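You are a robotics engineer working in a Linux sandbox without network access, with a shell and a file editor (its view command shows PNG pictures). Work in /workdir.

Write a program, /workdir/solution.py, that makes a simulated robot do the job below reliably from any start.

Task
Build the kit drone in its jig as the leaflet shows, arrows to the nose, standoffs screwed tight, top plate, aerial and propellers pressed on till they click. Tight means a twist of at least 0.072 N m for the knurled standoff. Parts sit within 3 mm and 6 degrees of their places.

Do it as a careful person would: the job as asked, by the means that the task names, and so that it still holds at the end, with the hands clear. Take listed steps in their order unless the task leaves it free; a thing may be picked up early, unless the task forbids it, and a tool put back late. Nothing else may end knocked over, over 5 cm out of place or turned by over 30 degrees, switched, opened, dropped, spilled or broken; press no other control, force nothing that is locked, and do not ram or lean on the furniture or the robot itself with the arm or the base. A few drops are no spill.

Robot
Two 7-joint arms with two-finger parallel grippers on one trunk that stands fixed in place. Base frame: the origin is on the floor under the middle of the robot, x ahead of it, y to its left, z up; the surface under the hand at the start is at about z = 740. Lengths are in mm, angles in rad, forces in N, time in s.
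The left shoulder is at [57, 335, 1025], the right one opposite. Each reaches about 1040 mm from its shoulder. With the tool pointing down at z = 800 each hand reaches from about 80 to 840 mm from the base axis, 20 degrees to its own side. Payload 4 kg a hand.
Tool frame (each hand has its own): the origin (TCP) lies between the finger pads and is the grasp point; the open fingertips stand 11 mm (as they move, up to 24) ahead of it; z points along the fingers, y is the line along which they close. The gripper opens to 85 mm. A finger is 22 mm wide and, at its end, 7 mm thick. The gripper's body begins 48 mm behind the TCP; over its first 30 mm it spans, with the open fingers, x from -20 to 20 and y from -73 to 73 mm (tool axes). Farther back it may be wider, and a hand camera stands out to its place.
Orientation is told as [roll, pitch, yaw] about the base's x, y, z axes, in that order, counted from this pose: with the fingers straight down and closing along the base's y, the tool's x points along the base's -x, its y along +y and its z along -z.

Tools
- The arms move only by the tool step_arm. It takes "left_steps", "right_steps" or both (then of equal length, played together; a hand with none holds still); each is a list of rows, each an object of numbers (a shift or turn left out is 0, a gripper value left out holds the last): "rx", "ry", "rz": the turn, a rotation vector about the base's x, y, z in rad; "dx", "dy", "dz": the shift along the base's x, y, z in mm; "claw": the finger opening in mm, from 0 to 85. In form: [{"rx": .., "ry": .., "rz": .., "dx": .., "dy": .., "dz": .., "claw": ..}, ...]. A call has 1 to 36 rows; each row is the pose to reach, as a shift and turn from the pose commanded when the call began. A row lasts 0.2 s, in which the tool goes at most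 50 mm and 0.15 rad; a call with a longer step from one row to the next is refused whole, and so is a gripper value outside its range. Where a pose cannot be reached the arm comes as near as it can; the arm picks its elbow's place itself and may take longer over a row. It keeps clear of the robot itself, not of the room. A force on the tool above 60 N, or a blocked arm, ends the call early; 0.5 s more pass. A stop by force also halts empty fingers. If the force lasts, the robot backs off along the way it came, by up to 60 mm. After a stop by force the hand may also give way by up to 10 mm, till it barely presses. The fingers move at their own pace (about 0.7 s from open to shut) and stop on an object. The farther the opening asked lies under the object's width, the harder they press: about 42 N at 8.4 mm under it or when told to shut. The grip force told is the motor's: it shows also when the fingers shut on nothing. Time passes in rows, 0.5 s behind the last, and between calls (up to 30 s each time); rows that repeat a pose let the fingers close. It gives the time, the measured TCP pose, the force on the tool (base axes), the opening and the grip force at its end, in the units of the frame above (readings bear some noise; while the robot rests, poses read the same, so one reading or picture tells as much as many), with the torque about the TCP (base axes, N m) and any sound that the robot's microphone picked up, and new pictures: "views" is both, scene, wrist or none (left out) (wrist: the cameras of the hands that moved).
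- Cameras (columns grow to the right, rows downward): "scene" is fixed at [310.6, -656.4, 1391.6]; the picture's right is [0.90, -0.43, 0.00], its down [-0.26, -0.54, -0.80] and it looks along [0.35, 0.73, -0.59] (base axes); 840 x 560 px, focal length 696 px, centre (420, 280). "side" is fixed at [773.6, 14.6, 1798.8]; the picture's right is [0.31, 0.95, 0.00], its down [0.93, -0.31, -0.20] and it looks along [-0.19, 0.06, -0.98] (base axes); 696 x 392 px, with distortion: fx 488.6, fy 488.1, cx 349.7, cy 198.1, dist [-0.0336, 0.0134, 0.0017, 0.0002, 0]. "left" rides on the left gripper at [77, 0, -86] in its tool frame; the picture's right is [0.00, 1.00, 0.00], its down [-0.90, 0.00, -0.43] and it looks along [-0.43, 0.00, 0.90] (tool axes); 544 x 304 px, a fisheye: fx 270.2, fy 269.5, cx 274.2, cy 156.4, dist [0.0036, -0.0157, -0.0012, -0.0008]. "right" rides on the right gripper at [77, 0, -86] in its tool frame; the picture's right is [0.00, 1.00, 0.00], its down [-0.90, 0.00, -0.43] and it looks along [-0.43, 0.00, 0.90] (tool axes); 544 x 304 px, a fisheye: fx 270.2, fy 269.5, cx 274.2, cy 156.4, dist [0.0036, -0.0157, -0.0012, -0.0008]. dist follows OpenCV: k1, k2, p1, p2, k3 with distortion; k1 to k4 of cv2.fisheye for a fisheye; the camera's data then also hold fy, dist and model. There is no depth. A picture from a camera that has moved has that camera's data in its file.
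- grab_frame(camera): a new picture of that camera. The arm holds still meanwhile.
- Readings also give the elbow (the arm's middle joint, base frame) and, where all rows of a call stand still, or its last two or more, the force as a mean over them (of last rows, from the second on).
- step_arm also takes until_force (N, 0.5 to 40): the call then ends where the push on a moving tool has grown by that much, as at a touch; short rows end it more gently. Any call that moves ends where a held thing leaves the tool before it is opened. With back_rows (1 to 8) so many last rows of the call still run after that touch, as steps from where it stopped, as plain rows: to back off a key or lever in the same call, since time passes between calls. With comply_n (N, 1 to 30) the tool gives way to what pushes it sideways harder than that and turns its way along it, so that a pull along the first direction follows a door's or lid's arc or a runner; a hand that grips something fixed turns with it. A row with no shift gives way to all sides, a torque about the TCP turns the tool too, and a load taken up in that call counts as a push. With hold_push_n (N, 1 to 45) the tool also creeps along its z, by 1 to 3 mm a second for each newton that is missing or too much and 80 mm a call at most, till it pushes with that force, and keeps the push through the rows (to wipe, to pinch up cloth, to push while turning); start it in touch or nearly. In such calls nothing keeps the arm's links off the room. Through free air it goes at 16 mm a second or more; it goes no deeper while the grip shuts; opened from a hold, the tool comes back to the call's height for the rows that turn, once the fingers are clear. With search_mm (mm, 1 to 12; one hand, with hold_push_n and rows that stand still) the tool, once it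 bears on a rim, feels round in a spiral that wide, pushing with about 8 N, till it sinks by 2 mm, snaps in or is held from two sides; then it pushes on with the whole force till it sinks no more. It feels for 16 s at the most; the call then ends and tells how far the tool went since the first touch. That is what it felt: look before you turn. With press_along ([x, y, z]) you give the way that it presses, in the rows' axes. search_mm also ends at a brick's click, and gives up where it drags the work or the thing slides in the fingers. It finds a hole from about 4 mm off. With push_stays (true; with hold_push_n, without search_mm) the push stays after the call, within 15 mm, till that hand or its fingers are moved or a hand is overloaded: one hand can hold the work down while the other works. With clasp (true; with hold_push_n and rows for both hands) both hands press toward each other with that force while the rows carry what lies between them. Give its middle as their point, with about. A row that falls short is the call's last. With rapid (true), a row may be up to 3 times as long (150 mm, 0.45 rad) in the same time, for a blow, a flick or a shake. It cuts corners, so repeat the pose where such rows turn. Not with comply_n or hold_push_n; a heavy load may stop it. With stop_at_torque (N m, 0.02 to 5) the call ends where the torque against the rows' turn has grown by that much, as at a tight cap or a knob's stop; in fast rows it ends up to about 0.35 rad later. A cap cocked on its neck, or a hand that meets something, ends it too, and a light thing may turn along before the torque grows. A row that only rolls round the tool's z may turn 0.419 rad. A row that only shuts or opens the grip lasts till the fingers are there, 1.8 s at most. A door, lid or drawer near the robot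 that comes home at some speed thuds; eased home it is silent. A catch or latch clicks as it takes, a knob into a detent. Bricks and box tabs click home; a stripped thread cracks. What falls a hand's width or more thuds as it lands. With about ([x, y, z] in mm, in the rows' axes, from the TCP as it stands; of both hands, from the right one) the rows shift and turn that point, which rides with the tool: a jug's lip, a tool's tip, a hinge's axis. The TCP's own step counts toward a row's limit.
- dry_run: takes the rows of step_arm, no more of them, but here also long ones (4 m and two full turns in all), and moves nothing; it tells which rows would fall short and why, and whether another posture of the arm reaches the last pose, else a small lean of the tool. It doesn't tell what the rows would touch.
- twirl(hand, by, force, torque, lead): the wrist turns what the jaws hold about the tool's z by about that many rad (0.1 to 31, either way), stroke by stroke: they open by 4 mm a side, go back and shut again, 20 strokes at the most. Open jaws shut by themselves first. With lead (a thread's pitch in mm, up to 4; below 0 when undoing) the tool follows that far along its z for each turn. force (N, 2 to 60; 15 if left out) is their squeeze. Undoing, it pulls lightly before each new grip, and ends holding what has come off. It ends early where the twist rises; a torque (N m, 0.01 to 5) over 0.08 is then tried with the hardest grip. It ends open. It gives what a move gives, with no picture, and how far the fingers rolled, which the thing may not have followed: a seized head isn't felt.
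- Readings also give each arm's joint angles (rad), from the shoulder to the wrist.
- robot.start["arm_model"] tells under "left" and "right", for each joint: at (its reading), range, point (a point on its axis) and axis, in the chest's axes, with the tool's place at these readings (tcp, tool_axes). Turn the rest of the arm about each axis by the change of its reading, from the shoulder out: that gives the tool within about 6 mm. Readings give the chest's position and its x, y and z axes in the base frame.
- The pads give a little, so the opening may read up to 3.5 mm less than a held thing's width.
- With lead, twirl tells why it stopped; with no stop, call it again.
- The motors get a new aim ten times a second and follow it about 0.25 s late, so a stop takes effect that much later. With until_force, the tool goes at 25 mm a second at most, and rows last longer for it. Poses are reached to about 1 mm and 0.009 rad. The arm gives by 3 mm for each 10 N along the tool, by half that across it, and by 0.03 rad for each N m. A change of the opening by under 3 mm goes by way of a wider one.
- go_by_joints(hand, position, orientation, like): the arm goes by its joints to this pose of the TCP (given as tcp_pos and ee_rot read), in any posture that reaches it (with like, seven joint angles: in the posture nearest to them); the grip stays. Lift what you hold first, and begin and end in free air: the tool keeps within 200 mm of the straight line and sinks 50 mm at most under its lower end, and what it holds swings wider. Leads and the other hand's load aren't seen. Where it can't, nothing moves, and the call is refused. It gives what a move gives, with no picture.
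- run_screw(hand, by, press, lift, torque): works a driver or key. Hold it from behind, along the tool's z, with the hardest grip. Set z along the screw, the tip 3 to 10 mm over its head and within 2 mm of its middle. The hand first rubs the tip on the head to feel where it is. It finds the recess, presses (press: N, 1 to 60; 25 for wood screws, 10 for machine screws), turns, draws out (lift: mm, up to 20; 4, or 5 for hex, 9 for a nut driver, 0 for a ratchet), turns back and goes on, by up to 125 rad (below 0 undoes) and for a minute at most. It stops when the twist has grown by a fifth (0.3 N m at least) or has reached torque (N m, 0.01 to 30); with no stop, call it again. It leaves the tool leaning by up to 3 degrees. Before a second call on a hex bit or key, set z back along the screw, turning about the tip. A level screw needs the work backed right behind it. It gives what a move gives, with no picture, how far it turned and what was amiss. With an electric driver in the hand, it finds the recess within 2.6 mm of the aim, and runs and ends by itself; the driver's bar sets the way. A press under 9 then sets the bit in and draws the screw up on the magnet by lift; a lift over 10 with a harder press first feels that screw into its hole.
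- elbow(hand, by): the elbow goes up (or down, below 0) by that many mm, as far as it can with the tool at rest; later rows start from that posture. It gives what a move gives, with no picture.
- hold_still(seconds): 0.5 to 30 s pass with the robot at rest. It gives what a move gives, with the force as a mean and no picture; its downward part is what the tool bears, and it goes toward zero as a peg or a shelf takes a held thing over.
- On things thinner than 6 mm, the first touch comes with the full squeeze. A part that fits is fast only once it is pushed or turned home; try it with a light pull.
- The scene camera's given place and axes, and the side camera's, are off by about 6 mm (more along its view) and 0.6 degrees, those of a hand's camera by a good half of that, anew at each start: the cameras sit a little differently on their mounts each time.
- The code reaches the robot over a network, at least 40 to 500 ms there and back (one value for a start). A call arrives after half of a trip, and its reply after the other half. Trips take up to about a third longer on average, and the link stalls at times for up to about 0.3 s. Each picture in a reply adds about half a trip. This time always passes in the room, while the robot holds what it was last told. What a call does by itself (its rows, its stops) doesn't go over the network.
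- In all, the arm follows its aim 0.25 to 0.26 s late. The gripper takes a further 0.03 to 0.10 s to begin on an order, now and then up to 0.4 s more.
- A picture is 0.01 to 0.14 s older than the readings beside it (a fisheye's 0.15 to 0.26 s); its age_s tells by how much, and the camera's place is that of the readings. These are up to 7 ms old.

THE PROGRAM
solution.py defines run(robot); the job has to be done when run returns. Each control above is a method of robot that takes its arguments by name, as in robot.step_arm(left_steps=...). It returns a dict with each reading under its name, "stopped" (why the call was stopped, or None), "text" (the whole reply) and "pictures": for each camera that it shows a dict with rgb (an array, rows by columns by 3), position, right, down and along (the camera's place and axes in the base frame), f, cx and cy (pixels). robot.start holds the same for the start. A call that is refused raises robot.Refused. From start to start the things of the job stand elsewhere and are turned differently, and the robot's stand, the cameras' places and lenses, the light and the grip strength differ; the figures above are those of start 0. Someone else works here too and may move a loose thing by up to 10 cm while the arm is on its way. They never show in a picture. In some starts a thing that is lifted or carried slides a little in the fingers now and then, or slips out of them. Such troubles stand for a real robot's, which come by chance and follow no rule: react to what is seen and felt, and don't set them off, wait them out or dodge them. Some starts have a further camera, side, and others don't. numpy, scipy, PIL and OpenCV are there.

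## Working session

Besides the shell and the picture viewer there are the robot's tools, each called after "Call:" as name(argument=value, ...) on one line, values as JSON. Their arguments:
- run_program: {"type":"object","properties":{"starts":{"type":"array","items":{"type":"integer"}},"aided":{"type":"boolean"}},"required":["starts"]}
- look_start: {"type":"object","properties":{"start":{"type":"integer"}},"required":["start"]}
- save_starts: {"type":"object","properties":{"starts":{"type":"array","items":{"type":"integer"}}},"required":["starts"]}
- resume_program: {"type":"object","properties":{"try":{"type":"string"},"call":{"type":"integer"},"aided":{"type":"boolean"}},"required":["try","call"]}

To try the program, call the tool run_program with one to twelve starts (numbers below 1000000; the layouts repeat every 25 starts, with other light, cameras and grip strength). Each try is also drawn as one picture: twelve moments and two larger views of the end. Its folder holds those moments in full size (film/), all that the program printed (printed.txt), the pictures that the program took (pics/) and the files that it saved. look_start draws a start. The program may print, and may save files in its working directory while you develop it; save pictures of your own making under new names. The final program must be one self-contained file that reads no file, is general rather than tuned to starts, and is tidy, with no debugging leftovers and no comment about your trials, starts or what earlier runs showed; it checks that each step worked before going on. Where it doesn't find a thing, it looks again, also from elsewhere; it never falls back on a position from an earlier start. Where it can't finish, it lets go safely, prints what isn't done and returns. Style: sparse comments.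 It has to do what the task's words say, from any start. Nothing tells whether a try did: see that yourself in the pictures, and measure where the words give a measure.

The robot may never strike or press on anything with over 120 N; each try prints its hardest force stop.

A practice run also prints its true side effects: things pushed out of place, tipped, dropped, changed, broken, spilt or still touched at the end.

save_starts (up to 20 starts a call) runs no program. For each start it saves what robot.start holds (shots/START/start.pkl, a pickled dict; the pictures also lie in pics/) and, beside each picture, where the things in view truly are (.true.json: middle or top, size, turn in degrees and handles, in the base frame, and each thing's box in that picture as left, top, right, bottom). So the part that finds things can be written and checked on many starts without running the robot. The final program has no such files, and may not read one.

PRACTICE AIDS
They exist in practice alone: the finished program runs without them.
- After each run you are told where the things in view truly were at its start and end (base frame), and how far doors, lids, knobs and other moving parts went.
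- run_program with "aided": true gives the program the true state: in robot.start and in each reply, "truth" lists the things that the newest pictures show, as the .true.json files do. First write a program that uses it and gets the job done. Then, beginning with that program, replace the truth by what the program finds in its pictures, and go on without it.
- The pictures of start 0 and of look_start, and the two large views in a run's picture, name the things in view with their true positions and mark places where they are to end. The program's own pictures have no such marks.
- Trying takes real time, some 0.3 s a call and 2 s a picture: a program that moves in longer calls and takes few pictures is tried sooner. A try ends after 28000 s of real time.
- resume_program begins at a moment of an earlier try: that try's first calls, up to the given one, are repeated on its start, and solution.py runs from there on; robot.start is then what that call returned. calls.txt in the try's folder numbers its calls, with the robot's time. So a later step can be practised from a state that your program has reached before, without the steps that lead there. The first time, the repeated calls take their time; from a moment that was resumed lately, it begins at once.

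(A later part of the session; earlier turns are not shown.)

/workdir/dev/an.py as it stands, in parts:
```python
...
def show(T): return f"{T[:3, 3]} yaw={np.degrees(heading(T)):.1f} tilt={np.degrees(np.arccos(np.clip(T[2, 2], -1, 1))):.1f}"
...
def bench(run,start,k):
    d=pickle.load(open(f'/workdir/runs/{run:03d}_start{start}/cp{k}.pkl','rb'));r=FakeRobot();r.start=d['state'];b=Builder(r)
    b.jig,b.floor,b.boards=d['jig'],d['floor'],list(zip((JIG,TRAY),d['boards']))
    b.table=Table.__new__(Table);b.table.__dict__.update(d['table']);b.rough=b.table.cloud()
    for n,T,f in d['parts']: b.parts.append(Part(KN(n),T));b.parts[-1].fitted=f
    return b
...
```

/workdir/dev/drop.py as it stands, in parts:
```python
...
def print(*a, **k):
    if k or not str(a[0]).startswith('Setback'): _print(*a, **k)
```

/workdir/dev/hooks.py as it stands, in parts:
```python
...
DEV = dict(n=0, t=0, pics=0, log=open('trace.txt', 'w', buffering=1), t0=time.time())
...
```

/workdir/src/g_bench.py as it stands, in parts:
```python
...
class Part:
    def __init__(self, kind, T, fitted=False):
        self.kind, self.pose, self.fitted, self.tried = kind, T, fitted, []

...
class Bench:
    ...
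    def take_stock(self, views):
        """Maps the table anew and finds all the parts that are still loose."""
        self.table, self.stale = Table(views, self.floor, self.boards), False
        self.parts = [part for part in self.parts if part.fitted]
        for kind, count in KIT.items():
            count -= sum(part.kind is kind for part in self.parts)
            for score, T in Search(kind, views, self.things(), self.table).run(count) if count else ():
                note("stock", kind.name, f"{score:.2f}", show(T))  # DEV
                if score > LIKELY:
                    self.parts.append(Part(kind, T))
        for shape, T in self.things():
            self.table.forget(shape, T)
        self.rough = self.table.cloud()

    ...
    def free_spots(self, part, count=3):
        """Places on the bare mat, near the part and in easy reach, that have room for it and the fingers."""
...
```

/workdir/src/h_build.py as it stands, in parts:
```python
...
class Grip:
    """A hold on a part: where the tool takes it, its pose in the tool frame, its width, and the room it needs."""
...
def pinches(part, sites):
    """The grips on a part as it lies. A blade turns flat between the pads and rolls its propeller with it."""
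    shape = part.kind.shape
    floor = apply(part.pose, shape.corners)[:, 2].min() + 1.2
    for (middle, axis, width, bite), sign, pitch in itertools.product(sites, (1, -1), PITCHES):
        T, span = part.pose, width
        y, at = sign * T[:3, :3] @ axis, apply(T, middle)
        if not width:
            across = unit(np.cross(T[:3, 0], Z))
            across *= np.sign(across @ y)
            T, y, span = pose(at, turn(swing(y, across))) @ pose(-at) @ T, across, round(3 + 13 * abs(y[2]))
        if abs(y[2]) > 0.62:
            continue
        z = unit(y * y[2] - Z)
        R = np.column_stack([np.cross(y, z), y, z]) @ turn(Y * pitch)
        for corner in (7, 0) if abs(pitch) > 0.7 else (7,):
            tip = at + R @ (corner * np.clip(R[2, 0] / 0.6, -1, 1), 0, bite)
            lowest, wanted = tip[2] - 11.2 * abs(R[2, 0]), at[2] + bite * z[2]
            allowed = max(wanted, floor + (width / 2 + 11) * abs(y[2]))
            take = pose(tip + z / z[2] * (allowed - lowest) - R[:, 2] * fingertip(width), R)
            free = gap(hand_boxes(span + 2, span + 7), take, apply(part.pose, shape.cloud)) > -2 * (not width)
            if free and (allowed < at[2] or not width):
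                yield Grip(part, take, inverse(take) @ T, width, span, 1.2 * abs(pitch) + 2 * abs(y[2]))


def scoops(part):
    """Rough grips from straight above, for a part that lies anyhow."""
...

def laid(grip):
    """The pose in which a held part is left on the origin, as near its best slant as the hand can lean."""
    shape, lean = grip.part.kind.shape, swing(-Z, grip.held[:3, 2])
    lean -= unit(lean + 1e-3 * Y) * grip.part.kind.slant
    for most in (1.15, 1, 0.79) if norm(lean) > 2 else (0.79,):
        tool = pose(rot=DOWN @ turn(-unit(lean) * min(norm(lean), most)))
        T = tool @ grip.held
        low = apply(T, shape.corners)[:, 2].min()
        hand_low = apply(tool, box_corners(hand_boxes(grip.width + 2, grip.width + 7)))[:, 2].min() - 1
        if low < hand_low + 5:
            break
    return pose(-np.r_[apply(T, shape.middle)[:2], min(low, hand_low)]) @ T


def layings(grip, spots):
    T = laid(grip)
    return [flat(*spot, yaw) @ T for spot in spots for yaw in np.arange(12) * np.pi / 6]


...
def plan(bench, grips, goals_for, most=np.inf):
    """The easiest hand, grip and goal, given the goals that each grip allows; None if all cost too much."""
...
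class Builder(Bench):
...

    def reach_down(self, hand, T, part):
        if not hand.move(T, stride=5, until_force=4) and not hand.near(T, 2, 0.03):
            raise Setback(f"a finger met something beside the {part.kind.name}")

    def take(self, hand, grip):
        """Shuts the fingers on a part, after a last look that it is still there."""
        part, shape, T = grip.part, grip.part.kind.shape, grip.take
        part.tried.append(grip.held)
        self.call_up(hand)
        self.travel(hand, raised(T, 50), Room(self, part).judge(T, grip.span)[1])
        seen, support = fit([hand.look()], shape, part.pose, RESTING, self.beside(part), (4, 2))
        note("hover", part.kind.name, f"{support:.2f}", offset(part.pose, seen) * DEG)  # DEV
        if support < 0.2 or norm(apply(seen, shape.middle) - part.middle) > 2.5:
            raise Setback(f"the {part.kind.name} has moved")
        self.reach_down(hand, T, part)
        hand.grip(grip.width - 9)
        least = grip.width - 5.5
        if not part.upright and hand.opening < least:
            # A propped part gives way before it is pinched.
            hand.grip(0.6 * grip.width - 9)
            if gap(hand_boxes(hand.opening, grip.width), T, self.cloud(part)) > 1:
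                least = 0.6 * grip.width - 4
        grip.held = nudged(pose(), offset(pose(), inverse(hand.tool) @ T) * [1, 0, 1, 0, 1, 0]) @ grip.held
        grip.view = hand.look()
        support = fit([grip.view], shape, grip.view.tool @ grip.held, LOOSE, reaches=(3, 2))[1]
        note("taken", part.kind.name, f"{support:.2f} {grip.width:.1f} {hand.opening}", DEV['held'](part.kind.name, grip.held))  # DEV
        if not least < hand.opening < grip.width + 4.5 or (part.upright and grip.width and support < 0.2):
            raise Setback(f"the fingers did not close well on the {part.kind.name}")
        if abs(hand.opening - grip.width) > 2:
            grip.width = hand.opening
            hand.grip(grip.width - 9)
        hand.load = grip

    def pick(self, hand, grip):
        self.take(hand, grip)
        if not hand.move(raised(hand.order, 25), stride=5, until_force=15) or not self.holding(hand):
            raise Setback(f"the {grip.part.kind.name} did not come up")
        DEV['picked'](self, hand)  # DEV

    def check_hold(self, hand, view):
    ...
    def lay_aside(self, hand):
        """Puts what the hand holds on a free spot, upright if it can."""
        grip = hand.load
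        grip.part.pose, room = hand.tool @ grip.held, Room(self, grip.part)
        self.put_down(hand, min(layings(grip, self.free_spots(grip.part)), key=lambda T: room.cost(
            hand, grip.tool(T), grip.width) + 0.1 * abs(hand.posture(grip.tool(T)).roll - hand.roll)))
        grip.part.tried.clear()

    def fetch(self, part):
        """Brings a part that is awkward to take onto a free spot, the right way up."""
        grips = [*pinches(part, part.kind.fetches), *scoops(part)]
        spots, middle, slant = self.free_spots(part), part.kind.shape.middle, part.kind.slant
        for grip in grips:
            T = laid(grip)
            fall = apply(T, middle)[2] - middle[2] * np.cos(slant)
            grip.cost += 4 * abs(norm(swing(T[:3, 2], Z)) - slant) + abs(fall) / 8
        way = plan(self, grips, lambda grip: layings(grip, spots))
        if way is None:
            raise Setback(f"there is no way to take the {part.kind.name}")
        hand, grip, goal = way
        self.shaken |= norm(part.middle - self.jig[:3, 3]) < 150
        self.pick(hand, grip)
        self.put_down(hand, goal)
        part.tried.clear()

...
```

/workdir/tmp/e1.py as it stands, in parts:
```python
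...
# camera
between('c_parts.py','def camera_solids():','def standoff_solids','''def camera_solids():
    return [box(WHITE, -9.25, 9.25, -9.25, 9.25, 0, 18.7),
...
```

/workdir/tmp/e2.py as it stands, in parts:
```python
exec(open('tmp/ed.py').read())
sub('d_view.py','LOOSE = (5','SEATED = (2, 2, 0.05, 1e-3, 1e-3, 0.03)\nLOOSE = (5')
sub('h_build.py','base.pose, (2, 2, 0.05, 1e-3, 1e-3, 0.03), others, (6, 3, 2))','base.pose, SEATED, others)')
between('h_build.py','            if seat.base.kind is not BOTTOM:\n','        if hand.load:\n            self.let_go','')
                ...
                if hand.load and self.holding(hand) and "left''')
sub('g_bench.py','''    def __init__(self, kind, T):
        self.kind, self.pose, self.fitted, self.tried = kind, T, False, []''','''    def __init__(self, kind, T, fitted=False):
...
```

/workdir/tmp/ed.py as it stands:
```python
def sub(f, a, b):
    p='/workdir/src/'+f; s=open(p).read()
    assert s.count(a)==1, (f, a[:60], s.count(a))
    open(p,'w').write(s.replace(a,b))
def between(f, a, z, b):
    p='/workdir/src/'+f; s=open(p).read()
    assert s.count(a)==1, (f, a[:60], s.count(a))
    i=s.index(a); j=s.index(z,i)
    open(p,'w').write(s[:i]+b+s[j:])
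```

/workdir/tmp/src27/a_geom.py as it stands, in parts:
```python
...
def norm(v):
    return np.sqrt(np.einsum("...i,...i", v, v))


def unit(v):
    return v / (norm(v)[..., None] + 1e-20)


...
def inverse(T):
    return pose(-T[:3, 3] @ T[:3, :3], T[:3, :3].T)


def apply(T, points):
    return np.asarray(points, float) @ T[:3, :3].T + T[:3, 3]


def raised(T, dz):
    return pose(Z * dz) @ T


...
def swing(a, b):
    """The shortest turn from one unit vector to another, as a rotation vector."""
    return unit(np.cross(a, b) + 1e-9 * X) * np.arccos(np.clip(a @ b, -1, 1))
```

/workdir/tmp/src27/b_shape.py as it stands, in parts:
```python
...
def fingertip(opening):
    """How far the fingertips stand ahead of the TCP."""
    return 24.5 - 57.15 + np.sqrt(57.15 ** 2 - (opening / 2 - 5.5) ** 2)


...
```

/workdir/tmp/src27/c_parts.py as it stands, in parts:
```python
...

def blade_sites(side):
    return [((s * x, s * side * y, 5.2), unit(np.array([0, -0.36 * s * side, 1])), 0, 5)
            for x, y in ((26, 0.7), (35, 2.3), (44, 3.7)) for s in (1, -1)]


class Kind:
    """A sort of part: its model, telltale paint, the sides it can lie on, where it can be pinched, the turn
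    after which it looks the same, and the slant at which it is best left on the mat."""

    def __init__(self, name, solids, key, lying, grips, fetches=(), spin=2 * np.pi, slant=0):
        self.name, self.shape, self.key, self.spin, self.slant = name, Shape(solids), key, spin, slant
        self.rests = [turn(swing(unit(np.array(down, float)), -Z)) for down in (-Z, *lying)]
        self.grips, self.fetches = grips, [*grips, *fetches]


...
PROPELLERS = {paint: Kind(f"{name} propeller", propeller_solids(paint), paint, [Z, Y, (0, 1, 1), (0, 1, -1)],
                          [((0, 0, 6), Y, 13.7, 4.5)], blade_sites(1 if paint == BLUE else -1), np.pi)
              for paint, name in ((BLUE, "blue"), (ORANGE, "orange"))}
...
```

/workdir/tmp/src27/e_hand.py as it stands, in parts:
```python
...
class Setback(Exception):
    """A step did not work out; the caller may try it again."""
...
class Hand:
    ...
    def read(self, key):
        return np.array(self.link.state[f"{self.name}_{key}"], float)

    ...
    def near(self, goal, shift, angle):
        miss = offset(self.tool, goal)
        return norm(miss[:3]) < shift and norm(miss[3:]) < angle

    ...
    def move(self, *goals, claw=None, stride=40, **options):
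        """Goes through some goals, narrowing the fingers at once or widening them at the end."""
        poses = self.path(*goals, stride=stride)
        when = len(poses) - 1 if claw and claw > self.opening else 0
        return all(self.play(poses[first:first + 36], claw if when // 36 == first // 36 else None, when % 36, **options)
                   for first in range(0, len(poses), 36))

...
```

View /workdir/tmp/a.png

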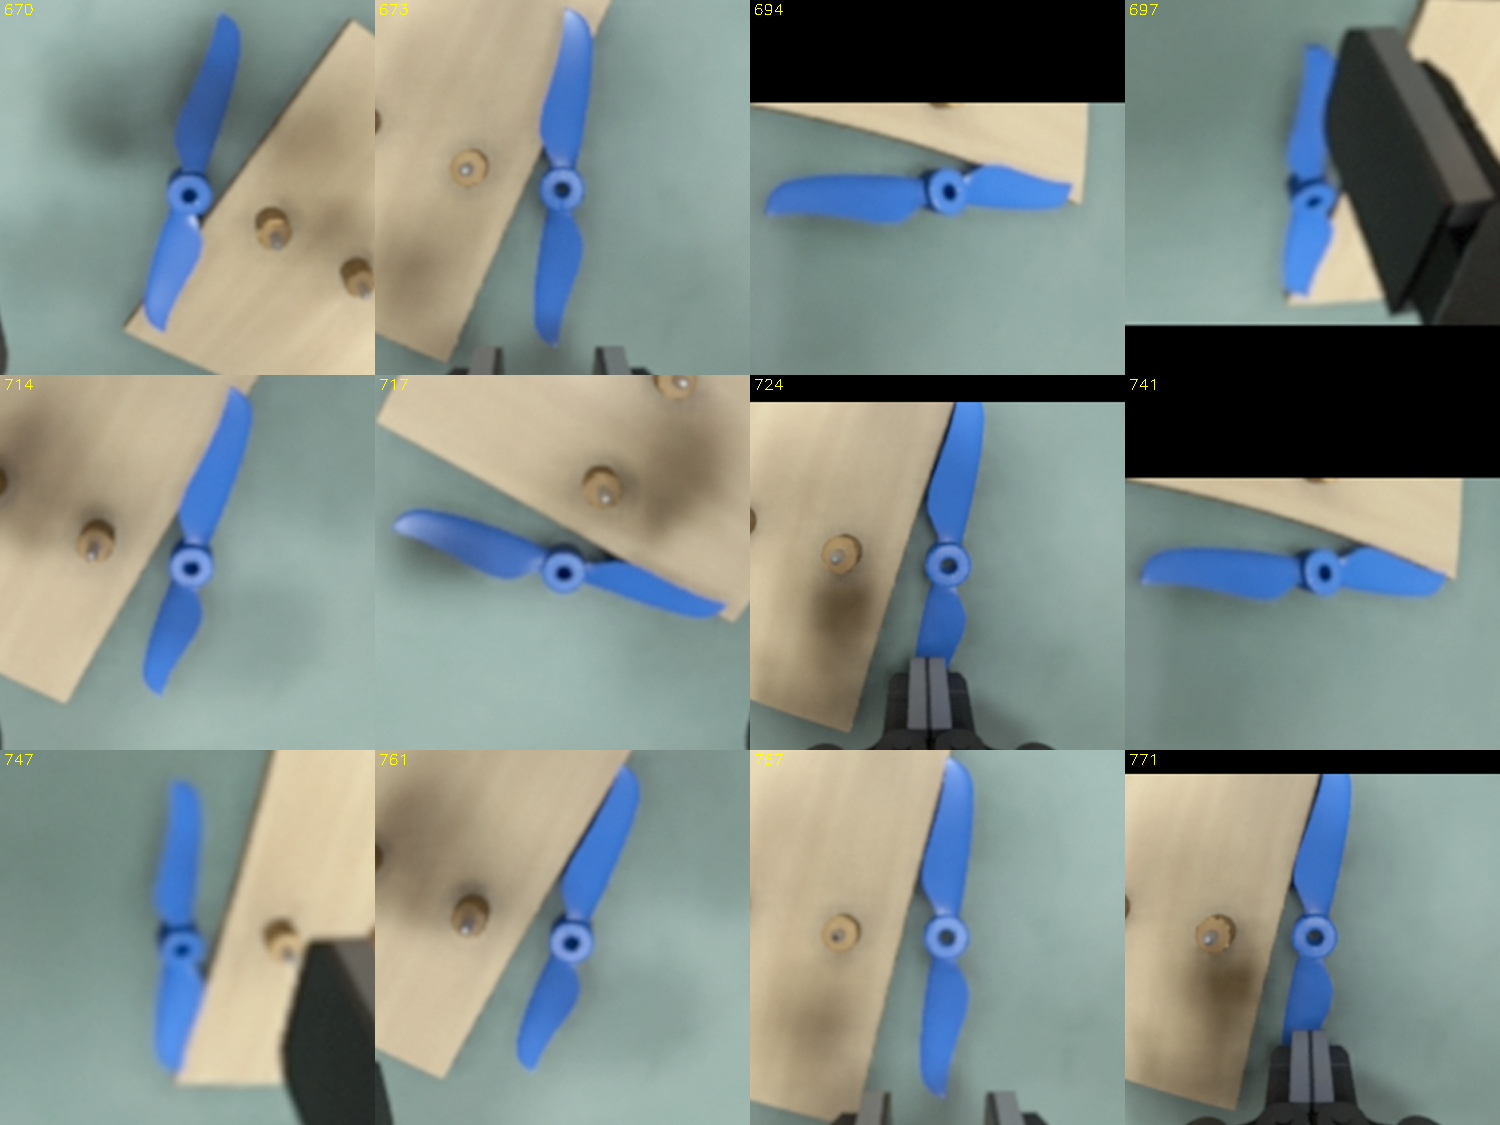

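```bash
cd /workdir && cat > tmp/e3.py <<'E'
exec(open('tmp/ed.py').read())
between('c_parts.py','def blade_sites','class Kind','''def propeller_sites(side):
    blades = [((s * x, s * side * y, 5.2), unit(np.array([0, -0.36 * s * side, 1])), 0, 5)
              for x, y in ((26, 0.7), (35, 2.3), (44, 3.7)) for s in (1, -1)]
    return blades + [((0, 0, z), Y, 13.7, 1.6) for z in (1.5, 8.5)]


''')
sub('c_parts.py','blade_sites(1 if','propeller_sites(1 if')
sub('h_build.py','''                yield Grip(part, take, inverse(take) @ T, width, span, 1.2 * abs(pitch) + 2 * abs(y[2]))''','''                cost = 1.2 * abs(pitch) + 2 * abs(y[2]) + (bite < 2)
                yield Grip(part, take, inverse(take) @ T, width, span, cost)''')
sub('h_build.py','''def laid(grip):
    """The pose in which a held part is left on the origin, as near its best slant as the hand can lean."""
    shape, lean = grip.part.kind.shape, swing(-Z, grip.held[:3, 2])
    lean -= unit(lean + 1e-3 * Y) * grip.part.kind.slant
''','''def laid(grip, righting=True):
    """The pose in which a held part is left on the origin: as it lay, or righted as far as the hand can lean."""
    shape, lean = grip.part.kind.shape, swing(-Z, grip.held[:3, 2] if righting else grip.take[2, :3])
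    lean -= unit(lean + 1e-3 * Y) * grip.part.kind.slant * righting
''')
sub('h_build.py','''def layings(grip, spots):
    T = laid(grip)
''','''def layings(T, spots):
''')
sub('h_build.py','layings(grip, self.free_spots(grip.part))','layings(laid(grip), self.free_spots(grip.part))')
between('h_build.py','        """Brings a part that is awkward','        if way is None:','''        """Brings a part that is awkward to take onto a free spot: the right way up or, after a miss, as it lies."""
        grips, righting = [*pinches(part, part.kind.fetches), *scoops(part)], part.misses % 3 == 0
        spots, middle, slant = self.free_spots(part), part.kind.shape.middle, part.kind.slant
        for grip in grips:
            T = laid(grip)
            tilt, fall = norm(swing(T[:3, 2], Z)) - slant, apply(T, middle)[2] - middle[2] * np.cos(slant)
            grip.cost += 4 * abs(tilt) + abs(fall) / 8 if righting else 5 * (not grip.width)
        way = plan(self, grips, lambda grip: layings(laid(grip, righting), spots))
''')
sub('h_build.py','''        if way is None:
            raise Setback(f"there is no way to take''','''        if way is None:
            part.misses += 1
            raise Setback(f"there is no way to take''')
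sub('g_bench.py','self.kind, self.pose, self.fitted, self.tried = kind, T, fitted, []','self.kind, self.pose, self.fitted, self.tried, self.misses = kind, T, fitted, [], 0')
sub('h_build.py','''    def reach_down(self, hand, T, part):
        if not hand.move(T, stride=5, until_force=4) and not hand.near(T, 2, 0.03):''','''    def reach_down(self, hand, T, part, deeper=0):
        if not hand.move(raised(T, -deeper), stride=5, until_force=4) and not hand.near(T, 2 + deeper / 2, 0.03):''')
sub('h_build.py','''        self.reach_down(hand, T, part)
        hand.grip(grip.width - 9)
        least = grip.width - 5.5
''','''        part.misses += 1
        self.reach_down(hand, T, part, 1.5 * (part.misses > 1 and not part.upright))
        hand.grip(grip.width - 9)
        least = grip.width - 5.5
''')
sub('h_build.py','if not least < hand.opening < grip.width + 4.5 or','if not max(least, 0.4) < hand.opening < grip.width + 4.5 or')
sub('h_build.py','''        DEV['picked'](self, hand)  # DEV
''','''        grip.part.misses = 0
        DEV['picked'](self, hand)  # DEV
''')
sub('g_bench.py','''        self.parts = [part for part in self.parts if part.fitted]
''','''        earlier, self.parts = self.parts, [part for part in self.parts if part.fitted]
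''')
sub('g_bench.py','''                    self.parts.append(Part(kind, T))
''','''                    part = Part(kind, T)
                    for old in earlier:
                        if old.kind is kind and norm(old.middle - part.middle) < 15:
                            part.tried, part.misses = old.tried, old.misses
                    self.parts.append(part)
''')
E
python3 tmp/e3.py; cat > tmp/t2.py <<'E'
exec(open('dev/an.py').read())
b=bench(27,423,16);part=[p for p in b.parts if not p.fitted and not p.upright][0]
class Stop(Exception): pass
def pick(hand,grip): print(hand.name,grip.width,grip.take[:3,3],apply(grip.take,Z*fingertip(grip.width)),show(laid(grip,part.misses%3==0)));part.tried.append(grip.held);raise Stop
b.pick=pick
for part.misses in range(6):
    try: b.fetch(part)
    except Stop: pass
E
python3 tmp/t2.py
```

```text
# plan blue propeller right 13.71 13.40 w=13.7
right 13.7 [ 442.72 -159.8   771.99] [ 449.07 -175.92  754.69] [ 4.8  -0.   53.39] yaw=-0.0 tilt=73.6
# plan blue propeller right 1.62 1.45 w=13.7
right 13.7 [ 447.98 -171.36  773.45] [ 449.95 -178.41  750.09] [ 0.39 -0.23 11.11] yaw=118.1 tilt=174.8
# plan blue propeller right 1.68 1.55 w=13.7
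right 13.7 [ 447.98 -171.36  773.45] [ 449.95 -178.41  750.09] [-0.39  0.23 11.11] yaw=-61.9 tilt=174.8
# plan blue propeller right 14.24 13.88 w=13.7
right 13.7 [ 442.72 -159.8   771.99] [ 449.07 -175.92  754.69] [-4.8  -0.   56.44] yaw=-180.0 tilt=73.6
# plan blue propeller right 2.31 1.36 w=13.7
right 13.7 [ 450.06 -176.09  772.64] [ 447.54 -173.21  748.45] [ 0.39 -0.23 11.11] yaw=118.7 tilt=174.8
# plan blue propeller right 2.32 1.36 w=13.7
right 13.7 [ 450.06 -176.09  772.64] [ 447.54 -173.21  748.45] [-0.39  0.23 11.11] yaw=-61.3 tilt=174.8
```

```bash
cd /workdir && ls src dev tmp | head -120 && wc -l src/*.py && cat dev/mk.sh
```

```text
dev:
an.py
audit.py
base.py
cam.py
drop.py
exp_base.py
full.sh
hooks.py
mk.sh
notes.sh
pf.py
pmodels.py
sh.sh

src:
a_geom.py
b_shape.py
c_parts.py
d_view.py
e_hand.py
f_find.py
g_bench.py
h_build.py

tmp:
a.png
b.png
body.py
c.png
c1.py
c2.py
c3.py
c4.py
c5.py
c6.py
cal.py
cal2.py
cal3.py
camposes.pkl
camviews.pkl
col.pkl
col.py
col2.py
cols.pkl
cor0.pkl
dr.pkl
dr.py
e1.py
e19.py
e2.py
e20.py
e3.py
ed.py
f1.py
f2.py
f3.py
f4.py
f5.py
fit0.pkl
fitall.py
ft17.pkl
h1.py
h2.py
h3.py
hd.py
hd2.py
holds.pkl
known102.pkl
known103.pkl
known105.pkl
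known109.pkl
known110.pkl
known114.pkl
known115.pkl
known116.pkl
known117.pkl
known122.pkl
known123.pkl
known124.pkl
lat.py
mont.py
mos.py
mounts17.pkl
o1
o2
o3
p1.py
p2.py
pe.py
q.py
q2.py
sg.py
sl.py
src21
src24
src26
src27
t1.py
t2.py
tr.py
tray.py
v.py
x1.py
x22.py
   77 src/a_geom.py
  162 src/b_shape.py
  152 src/c_parts.py
  267 src/d_view.py
  235 src/e_hand.py
  228 src/f_find.py
  217 src/g_bench.py
  516 src/h_build.py
 1854 total
#!/bin/bash
# dev build: mk.sh [checkpoint file] [extra file]
cd /workdir; cat src/*.py dev/hooks.py > solution.py
[ -n "$1" ] && echo "RESTORE = '/workdir/runs/$1'" >> solution.py
[ -n "$2" ] && cat $2 >> solution.py
python3 -c "import ast;ast.parse(open('solution.py').read())"; python3 -m pyflakes solution.py 2>/dev/null | head
```

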